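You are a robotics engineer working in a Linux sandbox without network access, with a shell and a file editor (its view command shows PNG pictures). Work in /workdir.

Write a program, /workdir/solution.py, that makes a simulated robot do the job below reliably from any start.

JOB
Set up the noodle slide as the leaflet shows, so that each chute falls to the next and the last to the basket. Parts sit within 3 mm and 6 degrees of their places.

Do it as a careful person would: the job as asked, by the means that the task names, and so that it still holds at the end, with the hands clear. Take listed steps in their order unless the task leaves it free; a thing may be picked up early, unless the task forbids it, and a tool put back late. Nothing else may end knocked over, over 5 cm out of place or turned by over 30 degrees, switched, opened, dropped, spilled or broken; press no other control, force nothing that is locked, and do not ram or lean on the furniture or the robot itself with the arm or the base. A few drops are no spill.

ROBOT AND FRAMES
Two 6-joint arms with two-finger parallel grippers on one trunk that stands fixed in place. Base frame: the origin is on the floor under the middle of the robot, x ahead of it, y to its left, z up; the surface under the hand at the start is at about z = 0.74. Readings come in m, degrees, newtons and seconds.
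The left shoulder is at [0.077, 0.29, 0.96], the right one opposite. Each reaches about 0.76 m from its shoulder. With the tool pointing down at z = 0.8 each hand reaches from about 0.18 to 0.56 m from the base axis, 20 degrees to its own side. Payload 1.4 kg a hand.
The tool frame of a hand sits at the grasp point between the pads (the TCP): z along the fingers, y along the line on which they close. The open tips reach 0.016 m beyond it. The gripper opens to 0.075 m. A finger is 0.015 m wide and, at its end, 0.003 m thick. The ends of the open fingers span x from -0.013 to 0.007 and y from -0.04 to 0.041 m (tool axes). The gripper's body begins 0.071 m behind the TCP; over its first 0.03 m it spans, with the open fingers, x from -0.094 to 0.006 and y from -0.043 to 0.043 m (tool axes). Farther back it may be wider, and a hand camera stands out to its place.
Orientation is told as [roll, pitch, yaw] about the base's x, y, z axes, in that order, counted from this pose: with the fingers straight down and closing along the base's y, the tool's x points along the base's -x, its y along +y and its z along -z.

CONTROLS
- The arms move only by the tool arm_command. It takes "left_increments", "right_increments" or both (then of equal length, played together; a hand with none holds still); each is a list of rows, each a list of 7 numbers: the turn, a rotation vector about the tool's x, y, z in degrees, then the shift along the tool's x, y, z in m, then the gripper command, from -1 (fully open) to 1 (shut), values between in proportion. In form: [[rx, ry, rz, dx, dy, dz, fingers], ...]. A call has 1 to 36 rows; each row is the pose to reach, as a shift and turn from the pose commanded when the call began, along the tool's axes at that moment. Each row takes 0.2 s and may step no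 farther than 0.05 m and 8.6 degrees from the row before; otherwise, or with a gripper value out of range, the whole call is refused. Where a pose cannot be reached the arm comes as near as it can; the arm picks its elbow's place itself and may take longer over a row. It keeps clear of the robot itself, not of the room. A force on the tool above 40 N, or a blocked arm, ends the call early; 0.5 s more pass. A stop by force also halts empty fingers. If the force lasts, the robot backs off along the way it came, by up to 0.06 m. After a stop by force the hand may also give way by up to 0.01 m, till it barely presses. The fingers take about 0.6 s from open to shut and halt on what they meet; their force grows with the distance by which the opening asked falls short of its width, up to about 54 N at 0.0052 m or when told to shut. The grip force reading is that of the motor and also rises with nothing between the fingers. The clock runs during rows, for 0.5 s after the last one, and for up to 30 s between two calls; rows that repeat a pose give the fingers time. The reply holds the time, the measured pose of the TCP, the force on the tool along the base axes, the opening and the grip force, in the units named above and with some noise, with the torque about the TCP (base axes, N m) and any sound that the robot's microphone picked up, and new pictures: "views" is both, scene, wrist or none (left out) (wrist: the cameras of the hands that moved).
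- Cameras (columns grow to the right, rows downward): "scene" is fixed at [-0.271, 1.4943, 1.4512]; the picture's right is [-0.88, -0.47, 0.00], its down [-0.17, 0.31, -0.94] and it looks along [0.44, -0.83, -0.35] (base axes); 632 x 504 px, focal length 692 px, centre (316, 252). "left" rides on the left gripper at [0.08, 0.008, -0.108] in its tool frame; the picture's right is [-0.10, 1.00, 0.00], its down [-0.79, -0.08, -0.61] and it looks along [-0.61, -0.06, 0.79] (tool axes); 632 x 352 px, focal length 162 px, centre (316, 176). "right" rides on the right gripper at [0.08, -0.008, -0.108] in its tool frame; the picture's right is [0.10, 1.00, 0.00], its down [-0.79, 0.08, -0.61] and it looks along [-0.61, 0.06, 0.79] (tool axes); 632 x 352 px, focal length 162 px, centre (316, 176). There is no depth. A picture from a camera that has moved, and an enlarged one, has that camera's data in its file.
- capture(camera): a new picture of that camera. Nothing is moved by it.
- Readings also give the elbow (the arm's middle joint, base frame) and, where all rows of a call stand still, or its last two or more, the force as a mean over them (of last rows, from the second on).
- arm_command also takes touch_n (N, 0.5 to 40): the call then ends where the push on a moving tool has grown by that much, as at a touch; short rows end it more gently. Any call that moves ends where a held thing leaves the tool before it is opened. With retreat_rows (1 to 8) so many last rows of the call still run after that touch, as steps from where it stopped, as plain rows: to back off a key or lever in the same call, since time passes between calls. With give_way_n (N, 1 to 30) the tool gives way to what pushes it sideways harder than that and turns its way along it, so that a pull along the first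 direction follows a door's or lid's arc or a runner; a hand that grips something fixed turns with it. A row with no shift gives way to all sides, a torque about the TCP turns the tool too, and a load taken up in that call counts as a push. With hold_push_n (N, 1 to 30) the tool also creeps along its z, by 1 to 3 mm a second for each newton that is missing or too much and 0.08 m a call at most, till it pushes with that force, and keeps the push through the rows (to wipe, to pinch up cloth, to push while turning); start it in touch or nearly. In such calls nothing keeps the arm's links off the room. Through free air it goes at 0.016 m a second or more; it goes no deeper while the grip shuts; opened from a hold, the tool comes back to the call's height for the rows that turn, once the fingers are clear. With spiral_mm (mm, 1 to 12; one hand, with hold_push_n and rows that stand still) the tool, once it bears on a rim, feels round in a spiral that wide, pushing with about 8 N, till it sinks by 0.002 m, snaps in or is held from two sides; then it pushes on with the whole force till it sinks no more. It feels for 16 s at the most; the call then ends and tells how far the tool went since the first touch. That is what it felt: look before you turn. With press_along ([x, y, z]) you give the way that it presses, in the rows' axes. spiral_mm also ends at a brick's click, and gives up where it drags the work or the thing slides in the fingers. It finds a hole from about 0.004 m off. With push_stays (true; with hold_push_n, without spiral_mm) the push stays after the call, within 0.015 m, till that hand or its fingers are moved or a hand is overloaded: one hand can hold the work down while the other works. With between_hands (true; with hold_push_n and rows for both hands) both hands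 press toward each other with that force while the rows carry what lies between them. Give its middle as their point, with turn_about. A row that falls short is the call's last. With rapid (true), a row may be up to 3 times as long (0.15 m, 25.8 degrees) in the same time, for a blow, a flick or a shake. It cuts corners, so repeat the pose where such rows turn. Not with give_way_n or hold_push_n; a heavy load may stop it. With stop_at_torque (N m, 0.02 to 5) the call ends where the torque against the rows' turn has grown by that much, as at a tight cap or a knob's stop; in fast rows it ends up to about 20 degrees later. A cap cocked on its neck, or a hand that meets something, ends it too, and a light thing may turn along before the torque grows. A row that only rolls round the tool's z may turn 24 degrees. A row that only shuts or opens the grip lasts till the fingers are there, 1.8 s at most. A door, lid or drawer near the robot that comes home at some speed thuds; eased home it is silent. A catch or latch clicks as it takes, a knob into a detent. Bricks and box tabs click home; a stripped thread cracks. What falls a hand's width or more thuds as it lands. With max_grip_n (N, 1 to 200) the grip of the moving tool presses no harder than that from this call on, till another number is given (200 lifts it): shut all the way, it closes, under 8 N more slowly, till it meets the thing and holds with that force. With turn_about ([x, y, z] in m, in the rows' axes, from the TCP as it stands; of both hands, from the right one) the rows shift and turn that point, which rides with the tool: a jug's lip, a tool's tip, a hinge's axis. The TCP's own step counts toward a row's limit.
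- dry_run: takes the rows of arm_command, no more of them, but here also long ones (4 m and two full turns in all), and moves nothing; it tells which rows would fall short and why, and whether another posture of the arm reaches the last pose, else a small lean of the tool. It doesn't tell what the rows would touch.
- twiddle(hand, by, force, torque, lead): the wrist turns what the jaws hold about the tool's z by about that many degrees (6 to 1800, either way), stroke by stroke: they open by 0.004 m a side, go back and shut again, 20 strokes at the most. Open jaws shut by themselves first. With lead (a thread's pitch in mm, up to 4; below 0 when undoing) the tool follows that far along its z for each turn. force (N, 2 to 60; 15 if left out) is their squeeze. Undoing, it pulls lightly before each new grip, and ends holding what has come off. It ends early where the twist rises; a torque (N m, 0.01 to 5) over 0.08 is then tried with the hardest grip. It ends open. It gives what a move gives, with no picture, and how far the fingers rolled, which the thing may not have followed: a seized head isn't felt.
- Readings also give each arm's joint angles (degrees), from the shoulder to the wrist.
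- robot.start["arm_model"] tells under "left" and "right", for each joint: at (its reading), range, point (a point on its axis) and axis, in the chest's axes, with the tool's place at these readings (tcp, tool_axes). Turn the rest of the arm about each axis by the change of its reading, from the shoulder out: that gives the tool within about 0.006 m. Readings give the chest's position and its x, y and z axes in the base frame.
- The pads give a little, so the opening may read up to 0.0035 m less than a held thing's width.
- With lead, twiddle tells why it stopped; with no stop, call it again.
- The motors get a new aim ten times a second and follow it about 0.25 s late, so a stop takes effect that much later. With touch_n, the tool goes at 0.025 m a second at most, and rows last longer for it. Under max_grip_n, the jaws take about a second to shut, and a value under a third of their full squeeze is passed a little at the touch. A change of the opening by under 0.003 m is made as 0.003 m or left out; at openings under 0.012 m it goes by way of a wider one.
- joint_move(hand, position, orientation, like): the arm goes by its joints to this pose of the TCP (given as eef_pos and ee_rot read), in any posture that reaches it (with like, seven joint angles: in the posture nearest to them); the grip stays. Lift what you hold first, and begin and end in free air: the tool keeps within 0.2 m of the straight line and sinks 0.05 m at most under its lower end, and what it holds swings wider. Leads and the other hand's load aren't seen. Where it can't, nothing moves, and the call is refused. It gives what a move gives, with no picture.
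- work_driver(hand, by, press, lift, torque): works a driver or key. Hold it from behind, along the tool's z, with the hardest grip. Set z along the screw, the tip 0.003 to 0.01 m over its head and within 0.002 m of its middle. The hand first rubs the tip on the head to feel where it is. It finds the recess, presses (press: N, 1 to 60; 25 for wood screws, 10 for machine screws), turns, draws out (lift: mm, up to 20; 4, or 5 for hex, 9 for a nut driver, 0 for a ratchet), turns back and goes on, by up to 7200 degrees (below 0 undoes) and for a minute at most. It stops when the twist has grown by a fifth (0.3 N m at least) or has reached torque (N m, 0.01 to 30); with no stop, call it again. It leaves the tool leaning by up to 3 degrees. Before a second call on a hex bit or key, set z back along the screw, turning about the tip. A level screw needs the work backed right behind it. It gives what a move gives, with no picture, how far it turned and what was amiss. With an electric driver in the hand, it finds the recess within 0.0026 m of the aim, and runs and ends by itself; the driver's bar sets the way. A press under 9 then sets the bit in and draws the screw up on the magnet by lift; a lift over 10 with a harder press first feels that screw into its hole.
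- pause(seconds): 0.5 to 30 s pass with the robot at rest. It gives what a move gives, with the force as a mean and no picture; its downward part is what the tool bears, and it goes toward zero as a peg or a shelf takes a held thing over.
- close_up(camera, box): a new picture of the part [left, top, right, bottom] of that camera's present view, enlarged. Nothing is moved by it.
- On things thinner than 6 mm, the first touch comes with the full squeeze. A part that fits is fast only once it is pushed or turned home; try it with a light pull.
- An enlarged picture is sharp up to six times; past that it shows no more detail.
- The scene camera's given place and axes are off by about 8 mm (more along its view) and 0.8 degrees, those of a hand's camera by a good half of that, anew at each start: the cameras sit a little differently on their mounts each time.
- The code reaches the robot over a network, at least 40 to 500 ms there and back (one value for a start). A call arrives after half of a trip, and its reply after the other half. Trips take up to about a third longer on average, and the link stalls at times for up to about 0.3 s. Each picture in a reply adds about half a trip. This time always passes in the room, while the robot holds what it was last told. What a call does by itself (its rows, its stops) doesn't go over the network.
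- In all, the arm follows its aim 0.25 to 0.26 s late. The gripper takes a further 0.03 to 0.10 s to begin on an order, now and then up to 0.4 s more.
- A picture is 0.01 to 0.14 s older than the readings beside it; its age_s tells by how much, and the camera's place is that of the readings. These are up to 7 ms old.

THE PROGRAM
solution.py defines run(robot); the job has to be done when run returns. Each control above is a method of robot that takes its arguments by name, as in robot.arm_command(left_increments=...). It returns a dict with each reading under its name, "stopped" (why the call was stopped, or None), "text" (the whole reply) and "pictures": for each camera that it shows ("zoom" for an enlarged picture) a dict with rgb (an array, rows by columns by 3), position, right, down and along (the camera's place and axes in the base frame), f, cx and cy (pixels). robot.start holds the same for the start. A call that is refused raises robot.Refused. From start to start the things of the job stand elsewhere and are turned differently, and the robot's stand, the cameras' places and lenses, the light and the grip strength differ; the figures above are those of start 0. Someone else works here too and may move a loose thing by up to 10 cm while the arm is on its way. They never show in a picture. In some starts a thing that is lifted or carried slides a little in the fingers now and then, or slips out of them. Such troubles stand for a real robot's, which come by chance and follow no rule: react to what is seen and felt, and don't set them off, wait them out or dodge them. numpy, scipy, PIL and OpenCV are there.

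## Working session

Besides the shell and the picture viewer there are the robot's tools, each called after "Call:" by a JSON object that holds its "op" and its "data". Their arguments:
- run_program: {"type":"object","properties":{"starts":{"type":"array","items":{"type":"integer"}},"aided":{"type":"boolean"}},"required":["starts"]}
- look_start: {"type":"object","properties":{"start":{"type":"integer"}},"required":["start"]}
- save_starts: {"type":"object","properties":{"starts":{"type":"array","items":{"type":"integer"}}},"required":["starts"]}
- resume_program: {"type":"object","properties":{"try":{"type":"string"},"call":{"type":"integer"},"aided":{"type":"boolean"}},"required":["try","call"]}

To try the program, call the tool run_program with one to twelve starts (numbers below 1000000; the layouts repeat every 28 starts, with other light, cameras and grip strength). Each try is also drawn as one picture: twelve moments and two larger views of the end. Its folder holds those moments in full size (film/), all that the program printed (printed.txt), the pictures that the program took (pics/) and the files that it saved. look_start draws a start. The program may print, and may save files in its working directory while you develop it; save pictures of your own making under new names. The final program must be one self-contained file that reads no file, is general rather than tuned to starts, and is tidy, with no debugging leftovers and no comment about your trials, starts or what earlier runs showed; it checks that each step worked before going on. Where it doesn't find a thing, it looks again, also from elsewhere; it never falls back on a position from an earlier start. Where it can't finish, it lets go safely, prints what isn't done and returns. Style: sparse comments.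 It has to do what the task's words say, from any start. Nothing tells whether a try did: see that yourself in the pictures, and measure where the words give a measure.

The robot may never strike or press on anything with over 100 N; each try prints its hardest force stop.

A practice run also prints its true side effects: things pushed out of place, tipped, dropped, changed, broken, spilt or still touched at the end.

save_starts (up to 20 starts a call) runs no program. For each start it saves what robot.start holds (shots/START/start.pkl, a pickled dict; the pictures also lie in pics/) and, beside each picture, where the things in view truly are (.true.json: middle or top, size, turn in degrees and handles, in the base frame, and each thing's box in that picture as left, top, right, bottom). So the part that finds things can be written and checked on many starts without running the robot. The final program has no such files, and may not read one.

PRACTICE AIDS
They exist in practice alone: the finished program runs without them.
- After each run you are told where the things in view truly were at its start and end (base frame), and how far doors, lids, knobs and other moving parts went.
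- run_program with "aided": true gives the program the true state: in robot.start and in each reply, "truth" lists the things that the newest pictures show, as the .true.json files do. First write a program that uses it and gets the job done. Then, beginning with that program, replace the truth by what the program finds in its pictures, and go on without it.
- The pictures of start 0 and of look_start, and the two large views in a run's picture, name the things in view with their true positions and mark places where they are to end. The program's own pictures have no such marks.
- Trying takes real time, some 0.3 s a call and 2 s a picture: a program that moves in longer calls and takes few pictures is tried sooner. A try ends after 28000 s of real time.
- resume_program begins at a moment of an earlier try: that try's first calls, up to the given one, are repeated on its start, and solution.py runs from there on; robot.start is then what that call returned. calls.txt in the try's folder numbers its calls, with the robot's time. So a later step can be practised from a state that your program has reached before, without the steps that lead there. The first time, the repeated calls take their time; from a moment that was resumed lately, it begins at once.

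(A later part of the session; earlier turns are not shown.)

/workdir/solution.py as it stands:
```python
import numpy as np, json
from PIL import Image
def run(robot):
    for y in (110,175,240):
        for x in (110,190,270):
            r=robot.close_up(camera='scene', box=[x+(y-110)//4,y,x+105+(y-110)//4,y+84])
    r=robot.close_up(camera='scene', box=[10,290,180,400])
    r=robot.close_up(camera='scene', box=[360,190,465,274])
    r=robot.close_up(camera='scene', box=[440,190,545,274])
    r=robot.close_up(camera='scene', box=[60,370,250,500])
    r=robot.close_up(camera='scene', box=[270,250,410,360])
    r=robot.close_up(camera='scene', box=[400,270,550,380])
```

Call:
{"op": "run_program", "data": {"starts": [7], "aided": true}}

```text
start 7: the program ran to its end; ended at 7 s after 15 calls; force stops 0; side effects: none; picture: runs/003_start7/film.png
truly, at the start (base frame, m): noodle slide base middle [0.433, -0.079, 0.757], turned 176.0 degrees; post piece middle [0.384, -0.272, 0.776], turned -92.0 degrees; bamboo chute middle [0.393, 0.206, 0.77], turned -90.0 degrees; post piece middle [0.597, -0.262, 0.771], turned 77.0 degrees; post piece middle [0.382, -0.332, 0.776], turned -92.0 degrees; bamboo chute middle [0.467, 0.206, 0.77], turned -90.0 degrees; post piece middle [0.446, -0.334, 0.776], turned -92.0 degrees; post piece middle [0.38, -0.392, 0.776], turned -92.0 degrees; post piece middle [0.476, -0.454, 0.776], turned 16.0 degrees; bamboo chute middle [0.651, 0.288, 0.765], turned 72.0 degrees; dipping cup middle [0.384, -0.462, 0.77], turned -92.0 degrees; dipping cup middle [0.475, -0.522, 0.77], turned -20.0 degrees; noodle basket middle [0.482, 0.373, 0.764], turned -90.0 degrees; spring onion dish middle [0.397,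 0.373, 0.757], turned -90.0 degrees; water pump middle [0.528, -0.287, 0.77], turned -92.0 degrees; riser pipe middle [0.531, -0.472, 0.848], turned -92.0 degrees
truly, at the end (base frame, m): noodle slide base middle [0.433, -0.079, 0.757], turned 176.0 degrees; post piece middle [0.384, -0.272, 0.776], turned -92.0 degrees; bamboo chute middle [0.393, 0.206, 0.77], turned -90.0 degrees; post piece middle [0.597, -0.262, 0.771], turned 77.0 degrees; post piece middle [0.382, -0.332, 0.776], turned -92.0 degrees; bamboo chute middle [0.467, 0.206, 0.77], turned -90.0 degrees; post piece middle [0.446, -0.334, 0.776], turned -92.0 degrees; post piece middle [0.38, -0.392, 0.776], turned -92.0 degrees; post piece middle [0.476, -0.454, 0.776], turned 16.0 degrees; bamboo chute middle [0.651, 0.288, 0.765], turned 72.0 degrees; dipping cup middle [0.384, -0.462, 0.77], turned -92.0 degrees; dipping cup middle [0.475, -0.522, 0.77], turned -20.0 degrees; noodle basket middle [0.482, 0.373, 0.764], turned -90.0 degrees; spring onion dish middle [0.397, 0.373, 0.757], turned -90.0 degrees; water pump middle [0.528, -0.287, 0.77], turned -92.0 degrees; riser pipe middle [0.531, -0.472, 0.848], turned -92.0 degrees
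```

```bash
cd /workdir; cat > tmp/mont.py <<'EOF'
import sys
from PIL import Image, ImageDraw
out=sys.argv[1]; n=int(sys.argv[2]); fs=sys.argv[3:]
ims=[Image.open(f).convert('RGB') for f in fs]
w=max(i.width for i in ims); h=max(i.height for i in ims)
M=Image.new('RGB',(w*n,h*((len(ims)+n-1)//n)))
for k,(i,f) in enumerate(zip(ims,fs)):
    ImageDraw.Draw(i).text((3,3),f.split('/')[-1],fill=(255,0,255))
    M.paste(i,((k%n)*w,(k//n)*h))
M.save(out)
EOF
python3 tmp/mont.py tmp/a.png 3 runs/003_start7/pics/00[1-9]_zoom.png; python3 tmp/mont.py tmp/b.png 3 runs/003_start7/pics/01[0-5]_zoom.png
```

```text
(no output)
```

View /workdir/tmp/a.png

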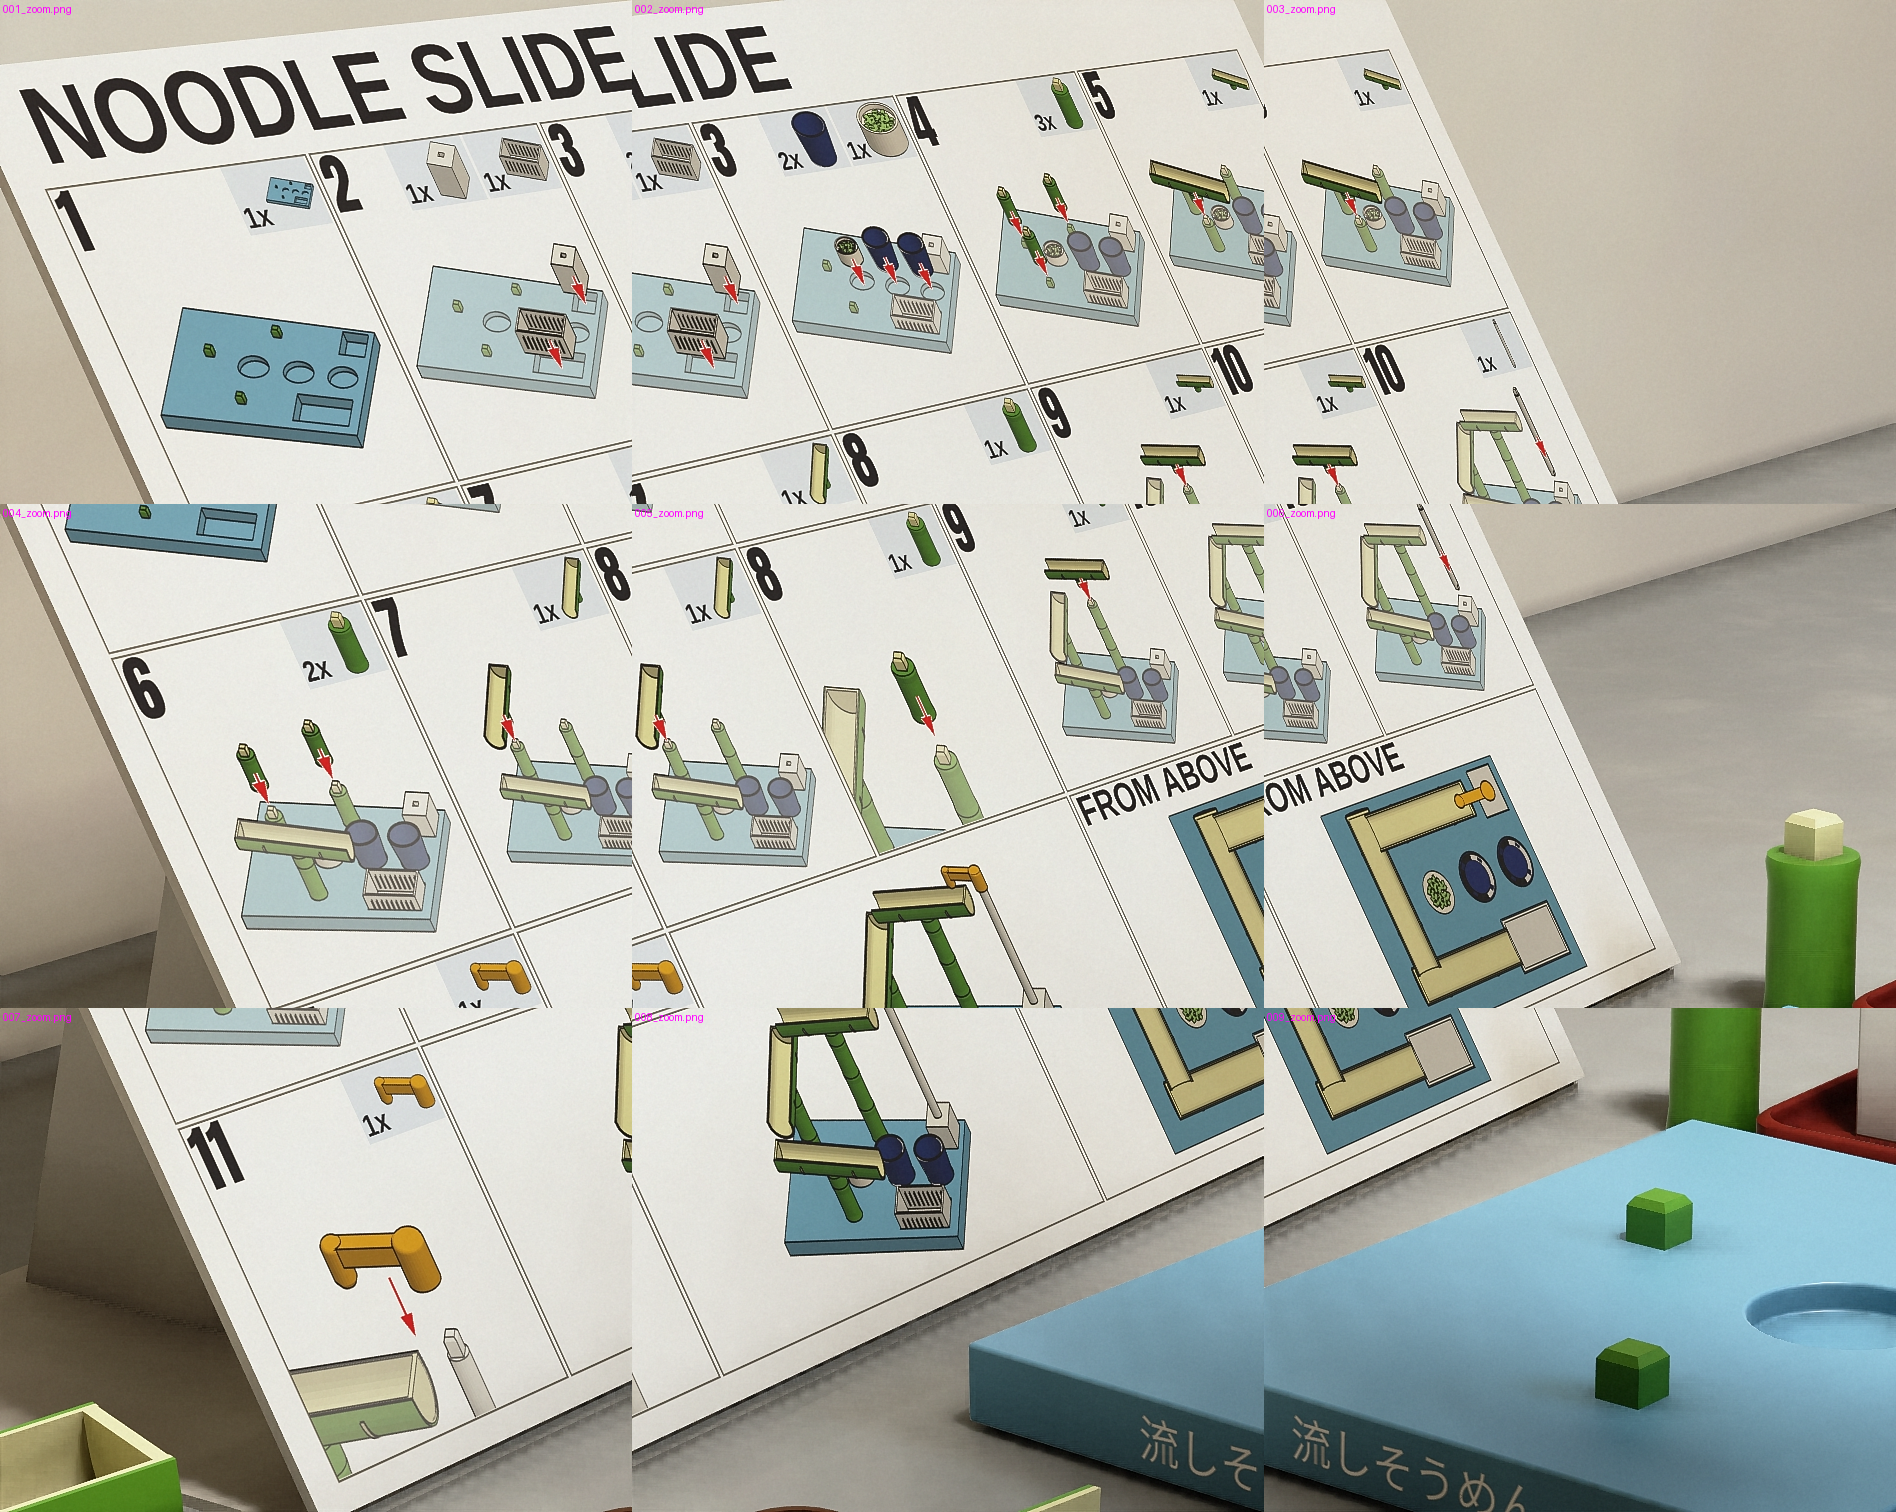

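View /workdir/tmp/b.png

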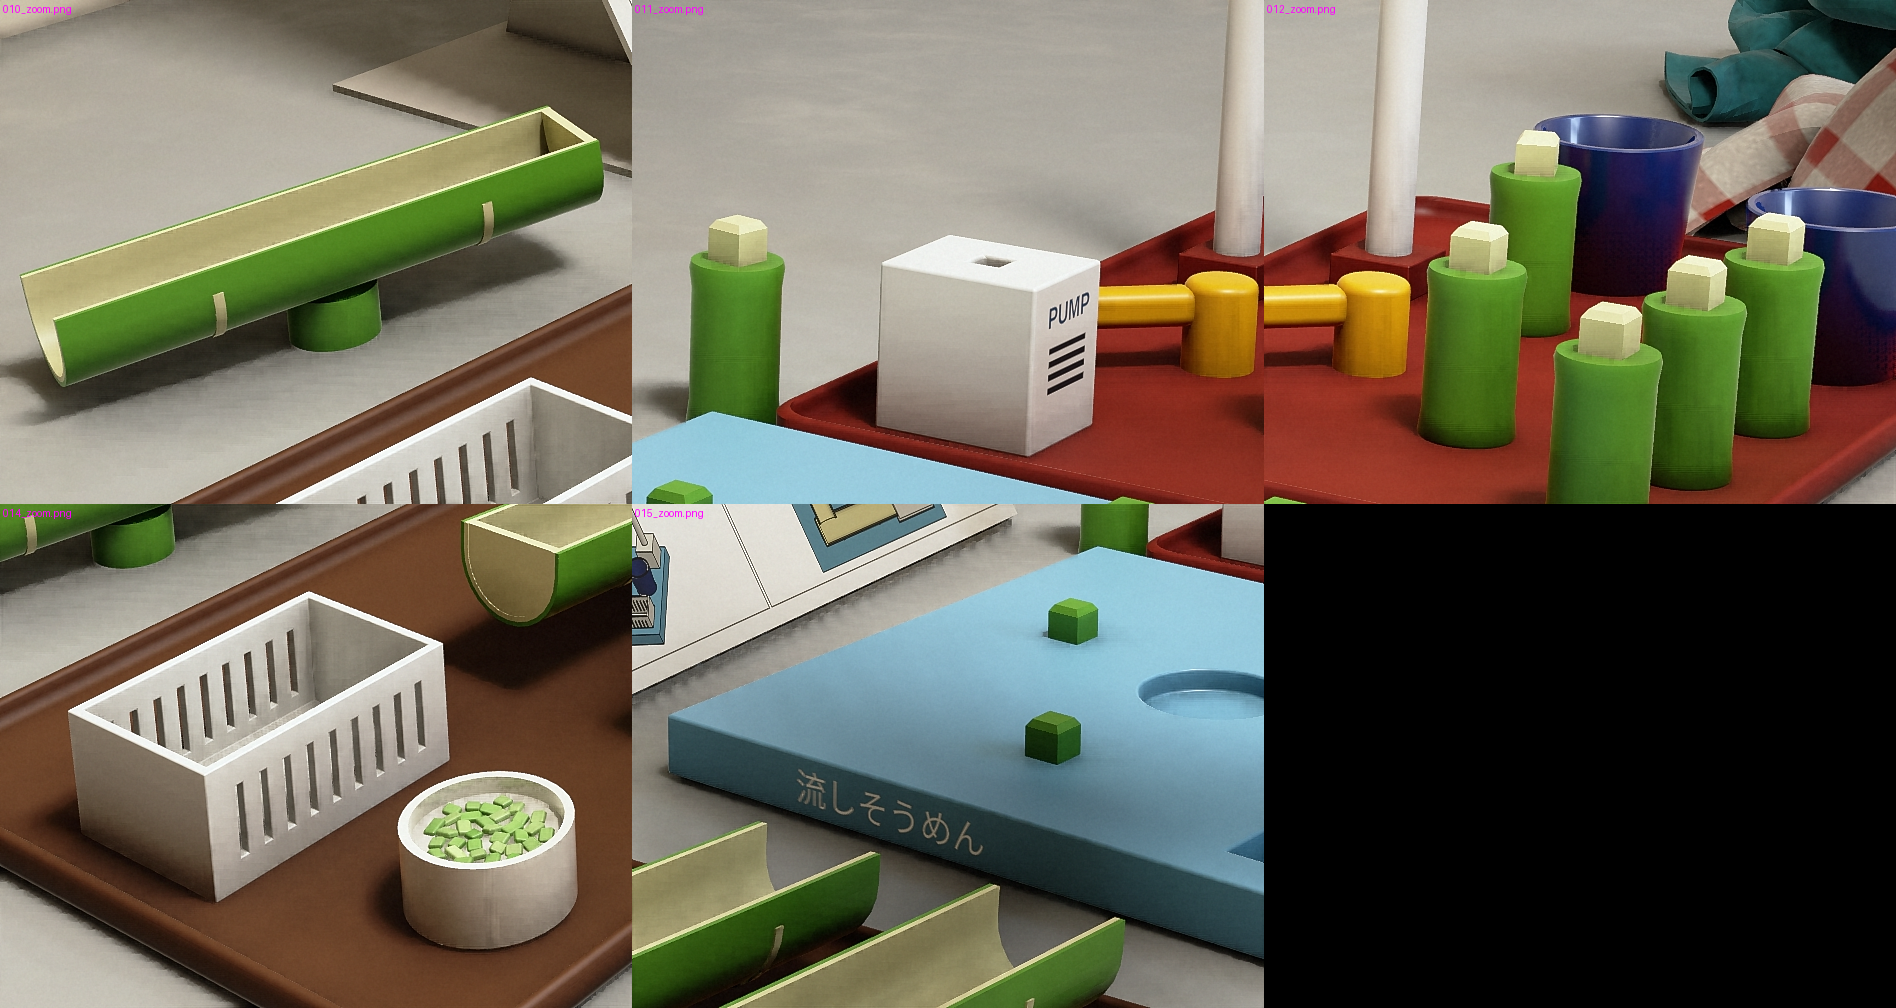

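```bash
cd /workdir; mkdir -p src
python3 - <<'EOF'
import pickle, numpy as np
np.set_printoptions(precision=4,suppress=True)
from scipy.spatial.transform import Rotation as Ro
for s in [0,1,5,6,11]:
  st=pickle.load(open(f'shots/{s}/start.pkl','rb'))
  for side in ['left','right']:
    m=st['arm_model'][side]
    at=np.radians(m['at']); P=np.array(m['point']); A=np.array(m['axis'])
    # bring to zero configuration
    T=np.eye(4); pts=[];axs=[]
    for i in [0,1,3,4,5,6]:
        p=T[:3,:3]@P[i]+T[:3,3]; a=T[:3,:3]@A[i]; a/=np.linalg.norm(a)
        pts.append(p);axs.append(a)
        z=at[i]-(np.pi/2 if i in(3,5) else 0)
        R=Ro.from_rotvec(-a*z).as_matrix(); D=np.eye(4); D[:3,:3]=R; D[:3,3]=p-R@p
        T=D@T
    print(s,side); print(np.hstack([pts,axs]))
    print(T[:3,:3]@m['tcp']+T[:3,3], (T[:3,:3]@np.array(m['tool_axes']).T).T.ravel())
    c=st['pictures'][side]
    Rt=np.array(m['tool_axes']).T
    print('cam',Rt.T@(c['position']-np.array(st[side+'_eef_pos'])), Rt.T@c['right'],Rt.T@c['down'],Rt.T@c['along'])
EOF
```

```text
0 left
[[ 0.06    0.3    -0.0409  0.      0.     -1.    ]
 [ 0.08    0.3    -0.      0.      1.      0.    ]
 [ 0.08    0.2999  0.264   0.      1.      0.    ]
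 [ 0.325   0.3     0.324   0.      1.      0.    ]
 [ 0.399   0.2999  0.3634  0.     -0.      1.    ]
 [ 0.4343  0.3     0.3239 -1.      0.0001 -0.    ]]
[0.5653 0.2999 0.2799] [ 0.     -0.     -1.      0.      1.     -0.      1.     -0.0001  0.    ]
cam [ 0.0797  0.0077 -0.1082] [-0.0969  0.9953  0.0008] [-0.7872 -0.0763 -0.612 ] [-0.609  -0.0601  0.791 ]
0 right
[[ 0.06   -0.3    -0.0409  0.      0.      1.    ]
 [ 0.08   -0.3     0.     -0.0001  1.      0.    ]
 [ 0.0801 -0.3     0.264  -0.0001  1.      0.    ]
 [ 0.325  -0.2999  0.324  -0.0001  1.      0.    ]
 [ 0.3991 -0.3     0.3635  0.      0.     -1.    ]
 [ 0.4343 -0.3     0.324   1.      0.0001  0.    ]]
[ 0.5653 -0.3     0.28  ] [-0.      0.     -1.     -0.      1.      0.      1.      0.0001  0.    ]
cam [ 0.0792 -0.0072 -0.1076] [0.0977 0.9952 0.0008] [-0.7871  0.0779 -0.6119] [-0.6091  0.0592  0.7909]
1 left
[[ 0.06    0.3    -0.0409  0.      0.     -1.    ]
 [ 0.08    0.3    -0.      0.      1.      0.    ]
 [ 0.08    0.3     0.264   0.      1.     -0.    ]
 [ 0.325   0.2999  0.324   0.      1.      0.    ]
 [ 0.399   0.3     0.3635 -0.      0.      1.    ]
 [ 0.4343  0.3     0.324  -1.      0.     -0.0001]]
[0.5653 0.3    0.2801] [ 0.      0.     -1.      0.0001  1.     -0.      1.     -0.      0.0001]
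cam [ 0.08    0.0081 -0.1085] [-0.0975  0.9951  0.0008] [-0.787  -0.0767 -0.6121] [-0.6092 -0.0603  0.7908]
1 right
[[ 0.06   -0.3    -0.0409  0.      0.      1.    ]
 [ 0.08   -0.3     0.      0.      1.      0.    ]
 [ 0.08   -0.3     0.264   0.      1.     -0.    ]
 [ 0.325  -0.3     0.3241  0.      1.     -0.    ]
 [ 0.399  -0.3     0.3636  0.0001 -0.     -1.    ]
 [ 0.4343 -0.3     0.324   1.      0.      0.0002]]
[ 0.5654 -0.3     0.2801] [ 0.0002  0.0001 -1.     -0.      1.     -0.      1.      0.      0.0002]
cam [ 0.0813 -0.0075 -0.108 ] [0.0973 0.9953 0.0005] [-0.7871  0.0771 -0.612 ] [-0.6092  0.0591  0.7909]
5 left
[[ 0.06    0.3    -0.0409  0.      0.     -1.    ]
 [ 0.08    0.3    -0.      0.0001  1.      0.    ]
 [ 0.08    0.2999  0.264   0.0001  1.     -0.    ]
 [ 0.325   0.3     0.324   0.0001  1.     -0.    ]
 [ 0.3991  0.2999  0.3634  0.0002 -0.      1.    ]
 [ 0.4343  0.3     0.3239 -1.      0.0001  0.0001]]
[0.5653 0.3    0.2799] [-0.0001  0.     -1.      0.0001  1.      0.      1.     -0.0001 -0.0001]
cam [ 0.0797  0.0082 -0.1085] [-0.0972  0.9954 -0.0007] [-0.7868 -0.0772 -0.6124] [-0.6095 -0.0591  0.7907]
5 right
[[ 0.06   -0.3    -0.0409  0.      0.      1.    ]
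 [ 0.08   -0.3    -0.     -0.      1.      0.    ]
 [ 0.08   -0.3     0.264  -0.      1.     -0.    ]
 [ 0.325  -0.3     0.324  -0.      1.     -0.    ]
 [ 0.399  -0.3     0.3634 -0.0001 -0.     -1.    ]
 [ 0.4343 -0.3     0.324   1.      0.0001 -0.0001]]
[ 0.5653 -0.2999  0.2799] [-0.0001  0.0001 -1.     -0.0001  1.      0.0001  1.      0.0001 -0.0001]
cam [ 0.0807 -0.0066 -0.1079] [ 0.0976  0.9953 -0.0005] [-0.787   0.0768 -0.6123] [-0.6093  0.0601  0.7908]
6 left
[[ 0.06    0.3    -0.0409  0.      0.     -1.    ]
 [ 0.08    0.3     0.     -0.      1.      0.    ]
 [ 0.08    0.3     0.264  -0.      1.      0.    ]
 [ 0.325   0.3     0.324  -0.      1.      0.    ]
 [ 0.399   0.3     0.3635 -0.     -0.      1.    ]
 [ 0.4343  0.3     0.3241 -1.     -0.     -0.    ]]
[0.5653 0.3    0.28  ] [ 0.  0. -1. -0.  1.  0.  1.  0.  0.]
cam [ 0.0802  0.0075 -0.1087] [-0.0979  0.9952  0.0004] [-0.7867 -0.0772 -0.6125] [-0.6095 -0.0604  0.7906]
6 right
[[ 0.06   -0.3    -0.0409  0.      0.      1.    ]
 [ 0.08   -0.3     0.      0.0001  1.      0.    ]
 [ 0.0799 -0.2999  0.264   0.0001  1.     -0.    ]
 [ 0.325  -0.3     0.324   0.0001  1.     -0.    ]
 [ 0.399  -0.3     0.3634 -0.0001 -0.     -1.    ]
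 [ 0.4343 -0.3     0.3239  1.     -0.     -0.    ]]
[ 0.5653 -0.3001  0.2799] [-0.     -0.0001 -1.      0.0001  1.     -0.0001  1.     -0.     -0.    ]
cam [ 0.0798 -0.0093 -0.1078] [0.0969 0.9953 0.0003] [-0.7869  0.0768 -0.6124] [-0.6095  0.0591  0.7906]
11 left
[[ 0.06    0.3    -0.0409  0.      0.     -1.    ]
 [ 0.08    0.3     0.     -0.      1.      0.    ]
 [ 0.08    0.3     0.264  -0.      1.      0.    ]
 [ 0.325   0.3     0.324  -0.      1.      0.    ]
 [ 0.399   0.3     0.3635 -0.0001 -0.      1.    ]
 [ 0.4343  0.3001  0.324  -1.     -0.     -0.0001]]
[0.5653 0.3    0.28  ] [ 0.0001 -0.     -1.      0.      1.     -0.0001  1.      0.      0.0001]
cam [ 0.0797  0.0077 -0.1086] [-0.0962  0.9954  0.0013] [-0.7872 -0.0753 -0.6122] [-0.6092 -0.06    0.7907]
11 right
[[ 0.06   -0.3    -0.0409  0.      0.      1.    ]
 [ 0.08   -0.3    -0.      0.0001  1.      0.    ]
 [ 0.08   -0.2999  0.264   0.0001  1.      0.    ]
 [ 0.325  -0.2999  0.3239  0.0001  1.      0.    ]
 [ 0.3989 -0.3     0.3635 -0.0001  0.     -1.    ]
 [ 0.4342 -0.3     0.3239  1.     -0.0001 -0.0001]]
[ 0.5652 -0.3001  0.2799] [-0.      0.0001 -1.      0.0001  1.      0.0001  1.     -0.0001 -0.0001]
cam [ 0.0813 -0.008  -0.1078] [0.0986 0.9951 0.0011] [-0.7867  0.0786 -0.6122] [-0.6092  0.0595  0.7907]
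```

```bash
cd /workdir; cat > src/kin.py <<'EOF'
import math
import time

import cv2
import numpy as np
from scipy import ndimage, optimize
from scipy.spatial.transform import Rotation

# ---------------------------------------------------------------- geometry

rad, deg = math.radians, math.degrees
EX, EY, EZ = np.eye(3)
TOOL_DOWN = np.diag([-1.0, 1.0, -1.0])


def rot(v):
    return cv2.Rodrigues(np.asarray(v, float))[0]


def rotvec(R):
    return Rotation.from_matrix(R[:3, :3]).as_rotvec()


def pose(R=None, p=(0, 0, 0)):
    T = np.eye(4)
    if R is not None:
        T[:3, :3] = R
    T[:3, 3] = p
    return T


def shift(x=0.0, y=0.0, z=0.0):
    return pose(None, (x, y, z))


def upright(x, y, z, yaw=0.0):
    return pose(rot(EZ * yaw), (x, y, z))


def inv(T):
    R = T[:3, :3].T
    return pose(R, -R @ T[:3, 3])


def apply(T, P):
    return np.asarray(P, float) @ T[:3, :3].T + T[:3, 3]


def unit(v):
    v = np.asarray(v, float)
    return v / np.maximum(np.linalg.norm(v, axis=-1, keepdims=True), 1e-12)


def norm(v):
    return float(np.linalg.norm(v))


def wrap(a, period=2 * math.pi):
    return (a + period / 2) % period - period / 2


def yaw_of(T):
    return math.atan2(T[1, 0], T[0, 0])


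def tilt_of(T):
    return math.acos(np.clip(T[2, 2], -1, 1))


def moved(T, d):
    return pose(T[:3, :3], T[:3, 3] + d)


def blend(A, B, s):
    R = rot(s * rotvec(B[:3, :3] @ A[:3, :3].T)) @ A[:3, :3]
    return pose(R, A[:3, 3] + s * (B[:3, 3] - A[:3, 3]))


def apart(A, B):
    return norm(A[:3, 3] - B[:3, 3]), norm(rotvec(B[:3, :3] @ A[:3, :3].T))


def hand_axes(heading, lean, side_lean=0.0):
    """Fingers down, leant forward by `lean`, forward being `heading`."""
    return rot(EZ * heading) @ rot(EX * side_lean) @ rot(-EY * lean) @ TOOL_DOWN


# -------------------------------------------------------------- kinematics

class Chain:
    """One arm. Angles in radians; zero is upper arm upright, forearm and tool level."""
    UPPER, FORE, FORE_BEND = 0.264, math.hypot(0.245, 0.06), math.atan2(0.245, 0.06)
    LINK, TOOL, OFFSET, SHOULDER = 0.074, 0.1663, 0.044, 0.02
    LOW = np.radians([-148, -88, -70, -88, -88, -118])
    HIGH = np.radians([148, 118, 85, 88, 88, 118])
    AXES = np.array([EZ, EY, EY, EY, -EZ, EX])
    POINTS = np.array([[0, 0, 0], [0.02, 0, 0], [0.02, 0, 0.264], [0.265, 0, 0.324],
                       [0.339, 0, 0.324], [0.339, 0, 0.324]])
    HOME = pose(np.array([[0, 0, 1.0], [0, 1, 0], [-1, 0, 0]]), (0.5053, 0, 0.28))

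    def __init__(self, side):
        self.sign = 1 if side == 'left' else -1
        self.root = np.array([0.06, 0.3 * self.sign, 0.96])

    def from_reading(self, angles):
        a = np.radians(np.array(angles, float)[[0, 1, 3, 4, 5, 6]] - [0, 0, 90, 0, 90, 0])
        return a * [-self.sign, 1, 1, 1, -self.sign, -self.sign]

    def to_reading(self, q):
        a = np.degrees(q * np.array([-self.sign, 1, 1, 1, -self.sign, -self.sign]))
        return np.insert(a + [0, 0, 90, 0, 90, 0], 2, 0.0).tolist()

    def frames(self, q):
        T, out = shift(*self.root), []
        for a, p, t in zip(self.AXES, self.POINTS, q):
            R = rot(a * t)
            T = T @ pose(R, p - R @ p)
            out.append(T)
        return out

    def fk(self, q):
        return self.frames(q)[-1] @ self.HOME

    def jacobian(self, q):
        F = self.frames(q)
        tcp = (F[-1] @ self.HOME)[:3, 3]
        J = np.zeros((6, 6))
        for i, T in enumerate(F):
            a = T[:3, :3] @ self.AXES[i]
            J[:3, i], J[3:, i] = np.cross(a, tcp - apply(T, self.POINTS[i])), a
        return J

    def ik(self, T):
        """Joint angles for a tool pose, or None beyond the arm's length."""
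        x, z = T[:3, 0], T[:3, 2]
        w = T[:3, 3] - self.TOOL * z - self.OFFSET * x - self.root
        q1 = math.atan2(w[1], w[0])
        c, s = math.cos(q1), math.sin(q1)
        zr, zn = c * z[0] + s * z[1], c * z[1] - s * z[0]
        q5 = -math.asin(max(-1.0, min(1.0, zn)))
        pitch = math.atan2(-z[2], zr)
        r = math.hypot(w[0], w[1]) - self.SHOULDER - self.LINK * math.cos(pitch)
        h = w[2] + self.LINK * math.sin(pitch)
        k = (r * r + h * h - self.UPPER ** 2 - self.FORE ** 2) / (2 * self.UPPER * self.FORE)
        if abs(k) > 1:
            return None
        bend = math.acos(k)
        q2 = math.atan2(r, h) - math.atan2(self.FORE * math.sin(bend), self.UPPER + self.FORE * k)
        q3 = bend - self.FORE_BEND
        up = np.array([c * math.sin(pitch), s * math.sin(pitch), math.cos(pitch)])
        q6 = math.atan2(float(T[:3, 1] @ up), float(-x @ up))
        return np.array([q1, q2, q3, wrap(pitch - q2 - q3), q5, q6])

    def margin(self, q):
        return -1.0 if q is None else float(np.minimum(q - self.LOW, self.HIGH - q).min())
EOF
python3 - <<'EOF'
import pickle, sys
sys.path.insert(0,'src')
from kin import *
np.set_printoptions(precision=4,suppress=True)
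for s in [0,1,5]:
  st=pickle.load(open(f'shots/{s}/start.pkl','rb'))
  for side in ['left','right']:
    c=Chain(side); q=c.from_reading(st['arm_model'][side]['at']); T=c.fk(q)
    print(T[:3,3], st[side+'_eef_pos'], Rotation.from_matrix(T[:3,:3]@TOOL_DOWN).as_euler('xyz',True), st[side+'_ee_rot'], np.degrees(c.ik(T)-q))
rng=np.random.default_rng(0); bad=0
for i in range(1000):
    q=rng.uniform(c.LOW,c.HIGH)*0.7; q2=c.ik(c.fk(q)); bad+= q2 is None or np.abs(q2-q).max()>1e-6
print(bad)
EOF
```

```text
[0.3117 0.1245 0.9886] [0.3116, 0.1246, 0.9886] [ 0.0012 -0.4528 -0.4692] [0.0, -0.5, -0.4] [-0. -0.  0. -0. -0. -0.]
[ 0.2574 -0.4648  0.9885] [0.2576, -0.4646, 0.9887] [-0.2673  0.3931 -0.6102] [-0.3, 0.4, -0.6] [ 0. -0.  0.  0.  0.  0.]
[0.3178 0.2349 0.9887] [0.3179, 0.235, 0.9887] [-0.4315 -0.3604 -0.41  ] [-0.4, -0.4, -0.4] [-0. -0. -0.  0.  0. -0.]
[ 0.2781 -0.4295  0.9874] [0.2783, -0.4292, 0.9873] [-0.204   0.7078 -0.4489] [-0.2, 0.7, -0.4] [-0.  0. -0.  0. -0. -0.]
[0.3025 0.1442 0.9887] [0.3023, 0.1442, 0.9888] [-0.0111 -0.4023 -0.5594] [0.0, -0.4, -0.5] [-0. -0. -0.  0.  0.  0.]
[ 0.2673 -0.4559  0.9879] [0.2675, -0.4558, 0.988] [-0.2943  0.1898 -0.4905] [-0.3, 0.2, -0.5] [ 0. -0. -0.  0.  0.  0.]
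104
```

```bash
cd /workdir; cat > src/x_basic.py <<'EOF'

import pickle
np.set_printoptions(precision=4,suppress=True,linewidth=200)
class XArm:
    def __init__(s, robot, side):
        s.robot, s.side, s.ch = robot, side, Chain(side)
        s.r = robot.start; s.cmd = s.read(); s.grip=-1
    def read(s):
        return pose(Rotation.from_euler('xyz', s.r[s.side+'_ee_rot'], degrees=True).as_matrix()@TOOL_DOWN, s.r[s.side+'_eef_pos'])
    def q(s): return s.ch.from_reading(s.r[s.side+'_joint angles'])
    def rows(s, Ts, **kw):
        rows=[]
        for T in Ts:
            D=inv(s.cmd)@T
            rows.append([*np.degrees(rotvec(D)), *D[:3,3], s.grip])
        s.r=s.robot.arm_command(**{s.side+'_increments':[[float(v) for v in r] for r in rows]}, **kw)
        s.cmd=Ts[-1]
        return s.r
    def go(s, T, step=0.03, hold=1, **kw):
        d,a=apart(s.cmd,T); n=max(1,int(np.ceil(max(d/step,a/rad(7)))))
        Ts=[blend(s.cmd,T,(i+1)/n) for i in range(n)]+[T]*hold
        while len(Ts)>36:
            s.rows(Ts[:30]); Ts=Ts[30:]
        return s.rows(Ts, **kw)
    def err(s):
        T=s.read(); qc=s.ch.ik(s.cmd)
        return f"dp {1000*(T[:3,3]-s.cmd[:3,3])} dq {np.degrees(s.q()-qc).round(1)} F {s.r[s.side+'_ft_force']}"
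EOF
cat > src/x1.py <<'EOF'

def run(robot):
    log=[]
    base=[t for t in robot.start['truth'] if 'base' in t['name']][0]
    c=np.array(base['centre'])
    for side in ['left','right']:
        A=XArm(robot,side); home=A.cmd.copy(); sg=A.ch.sign
        A.grip=-1
        poses=[(-0.10,0.05,0.93,-25,0),(-0.05,0.02,0.90,-30,20),(-0.02,0.0,0.88,-30,35),(-0.05,0.05,0.90,10,30),(-0.05,0.05,0.90,-70,20),(-0.08,0.08,0.87,-100,0),(-0.08,0.0,0.87,45,10),(-0.03,0.0,0.93,-30,45)]
        for dx,dy,z,h,l in poses:
            T=pose(hand_axes(rad(h*sg),rad(l)),(c[0]+dx,c[1]+dy*sg,z))
            q=A.ch.ik(T)
            if A.ch.margin(q)<0.03: print('skip',q); continue
            t0=time.time()
            r=A.go(T,views='wrist')
            print(side,np.degrees(q).round(0),A.err(),r['stopped'],time.time()-t0)
            p=r['pictures'][side]
            P=np.array([c[0],c[1],0.76])-p['position']; u=316+p['f']*(P@p['right'])/(P@p['along']); v=176+p['f']*(P@p['down'])/(P@p['along'])
            u=np.clip(u,140,492); v=np.clip(v,78,274)
            z=robot.close_up(camera=side,box=[int(u-140),int(v-78),int(u+140),int(v+78)])
            log.append((side,A.cmd,r,z))
        print(r['text'])
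        for k in range(12):
            A.go(moved(A.cmd,np.array([0,0.001*(1 if k<6 else -1),0])),hold=0); print('y',A.err())
        for k in range(12):
            A.go(moved(A.cmd,np.array([0,0,0.001*(1 if k<6 else -1)])),hold=0); print('z',A.err())
        for k in range(12):
            A.go(moved(A.cmd,np.array([0.001*(1 if k<6 else -1),0,0])),hold=0); print('x',A.err())
        A.go(moved(home,np.array([-0.05,0.1*sg if sg>0 else 0,0])))
    pickle.dump(log,open('log1.pkl','wb'))
EOF
cat src/kin.py src/x_basic.py src/x1.py > solution.py
```

```text
(no output)
```

Call:
{"op": "run_program", "data": {"starts": [0], "aided": true}}

```text
start 0: the program ran to its end; ended at 138 s after 104 calls; force stops 0; side effects: none; picture: runs/004_start0/film.png
truly, at the start (base frame, m): noodle slide base middle [0.499, 0.03, 0.757], turned -91.0 degrees; post piece middle [0.439, -0.18, 0.776], turned -90.0 degrees; bamboo chute middle [0.458, 0.307, 0.77], turned -92.0 degrees; post piece middle [0.577, -0.424, 0.776], turned -47.0 degrees; post piece middle [0.439, -0.24, 0.776], turned -90.0 degrees; bamboo chute middle [0.532, 0.304, 0.77], turned -92.0 degrees; post piece middle [0.503, -0.171, 0.776], turned 114.0 degrees; post piece middle [0.439, -0.3, 0.776], turned -90.0 degrees; post piece middle [0.514, -0.267, 0.776], turned -131.0 degrees; bamboo chute middle [0.689, 0.356, 0.765], turned -10.0 degrees; dipping cup middle [0.445, -0.37, 0.77], turned -90.0 degrees; dipping cup middle [0.507, -0.432, 0.77], turned -90.0 degrees; noodle basket middle [0.554, 0.471, 0.764], turned -92.0 degrees; spring onion dish middle [0.469, 0.474, 0.757], turned -92.0 degrees; water pump middle [0.583, -0.19, 0.77], turned -90.0 degrees; riser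 pipe middle [0.592, -0.375, 0.848], turned -90.0 degrees
truly, at the end (base frame, m): noodle slide base middle [0.499, 0.03, 0.757], turned -91.0 degrees; post piece middle [0.439, -0.18, 0.776], turned -90.0 degrees; bamboo chute middle [0.458, 0.307, 0.77], turned -92.0 degrees; post piece middle [0.577, -0.424, 0.776], turned -47.0 degrees; post piece middle [0.439, -0.24, 0.776], turned -90.0 degrees; bamboo chute middle [0.532, 0.304, 0.77], turned -92.0 degrees; post piece middle [0.503, -0.171, 0.776], turned 114.0 degrees; post piece middle [0.439, -0.3, 0.776], turned -90.0 degrees; post piece middle [0.514, -0.267, 0.776], turned -131.0 degrees; bamboo chute middle [0.689, 0.356, 0.765], turned -10.0 degrees; dipping cup middle [0.445, -0.37, 0.77], turned -90.0 degrees; dipping cup middle [0.507, -0.432, 0.77], turned -90.0 degrees; noodle basket middle [0.554, 0.471, 0.764], turned -92.0 degrees; spring onion dish middle [0.469, 0.474, 0.757], turned -92.0 degrees; water pump middle [0.583, -0.19, 0.77], turned -90.0 degrees; riser pipe middle [0.592, -0.375, 0.848], turned -90.0 degrees
 -2.1 -0.6] dq [-0.  -0.3  0.5 -0.   0.2  0.2] F [-3.0, -3.1, -0.4]
y dp [-0.2 -1.2  1.2] dq [-0.  -0.3  0.3 -0.1  0.2  0.1] F [-2.5, -3.1, -0.3]
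y dp [-1.1 -0.9  0.8] dq [-0.  -0.4  0.5 -0.2  0.1  0. ] F [-4.6, -4.0, -0.1]
y dp [-0.8  0.   1.1] dq [ 0.1 -0.3  0.3 -0.1  0.2  0.1] F [-3.5, -3.6, -0.9]
y dp [-0.2 -0.4  0.7] dq [ 0.1 -0.1  0.  -0.   0.2  0.2] F [0.5, 1.1, 0.8]
y dp [ 0.1 -0.2  0.5] dq [ 0.1 -0.  -0.1  0.1  0.3  0.2] F [1.5, 1.9, 1.3]
y dp [-0.5 -0.4 -1.2] dq [ 0.1  0.  -0.   0.1  0.3  0.3] F [1.9, 2.5, 0.3]
y dp [ 0.  -0.2 -0.9] dq [ 0.1  0.2 -0.2  0.2  0.3  0.4] F [2.5, 3.2, 0.5]
y dp [-0.1 -0.6 -1.9] dq [ 0.1  0.2 -0.1  0.3  0.4  0.4] F [3.1, 4.1, 0.0]
z dp [-0.1 -0.8 -2.2] dq [0.1 0.3 0.  0.1 0.4 0.4] F [2.6, 2.7, -0.5]
z dp [-0.5 -0.4 -1.9] dq [ 0.1  0.1  0.2 -0.1  0.4  0.4] F [2.5, 3.4, 0.6]
z dp [-0.3 -0.9 -3. ] dq [ 0.1  0.2  0.3 -0.3  0.4  0.4] F [0.3, -0.3, -1.1]
z dp [-0.5 -0.3 -3.2] dq [ 0.1  0.1  0.5 -0.5  0.4  0.4] F [1.5, 0.2, -2.2]
z dp [-0.1 -0.5 -3.6] dq [ 0.1  0.1  0.6 -0.7  0.4  0.4] F [-0.8, 0.5, -3.3]
z dp [ 0.4 -0.4 -3.5] dq [ 0.1  0.1  0.6 -0.8  0.4  0.4] F [-0.2, 0.5, -2.4]
z dp [ 0.4 -0.3 -2.3] dq [ 0.1  0.1  0.4 -0.6  0.4  0.4] F [0.8, 0.8, -2.1]
z dp [ 0.4 -0.5 -1.4] dq [ 0.1  0.   0.4 -0.5  0.4  0.3] F [2.8, 3.0, 0.1]
z dp [-0.3 -1.  -2.2] dq [ 0.1 -0.   0.4 -0.3  0.4  0.3] F [4.0, 3.1, 0.4]
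z dp [-0.5 -0.6 -1.5] dq [ 0.1 -0.1  0.3 -0.1  0.4  0.4] F [-0.2, -0.6, -0.6]
z dp [-0.3 -1.  -0.7] dq [ 0.1 -0.   0.1  0.1  0.4  0.3] F [1.4, 2.4, 0.5]
z dp [-0.9 -2.1 -1. ] dq [-0.  -0.1  0.2  0.3  0.4  0.3] F [1.7, 2.3, 1.2]
x dp [-1.8 -2.1 -1. ] dq [ 0.  -0.2  0.4  0.2  0.5  0.4] F [0.1, -0.6, -0.9]
x dp [-2.5 -2.6 -1.1] dq [ 0.  -0.4  0.7  0.2  0.4  0.5] F [-3.5, -1.7, -1.4]
x dp [-3.4 -2.5 -1. ] dq [ 0.1 -0.6  0.9  0.1  0.5  0.5] F [-3.3, -3.1, -1.2]
x dp [-2.5 -2.2  0.2] dq [ 0.1 -0.5  0.7  0.   0.4  0.5] F [-3.2, -2.0, 0.4]
x dp [-1.8 -2.   0.4] dq [ 0.1 -0.6  0.7 -0.1  0.4  0.4] F [-4.7, -3.5, -1.2]
x dp [-1.1 -1.5  1.4] dq [ 0.1 -0.6  0.5 -0.1  0.5  0.5] F [-4.7, -3.3, -0.9]
x dp [-0.6 -1.5  0.8] dq [-0.  -0.4  0.4 -0.1  0.4  0.3] F [-0.2, 0.3, 1.7]
x dp [-0.5 -1.7  0. ] dq [-0.  -0.2  0.3  0.   0.3  0.3] F [1.5, 1.2, 1.8]
x dp [-0.4 -0.5  0.1] dq [ 0.  -0.1  0.1  0.1  0.3  0.3] F [2.4, 1.4, 0.5]
x dp [-0.1 -0.6 -0.9] dq [ 0.  -0.   0.1  0.2  0.2  0.3] F [3.4, 2.3, 0.6]
x dp [ 0.  -1.3 -1.9] dq [-0.1  0.2  0.   0.2  0.2  0.2] F [3.5, 4.0, 1.2]
x dp [-0.8 -2.3 -3.5] dq [-0.1  0.2  0.2  0.3  0.1  0.1] F [3.9, 2.8, 0.1]
```

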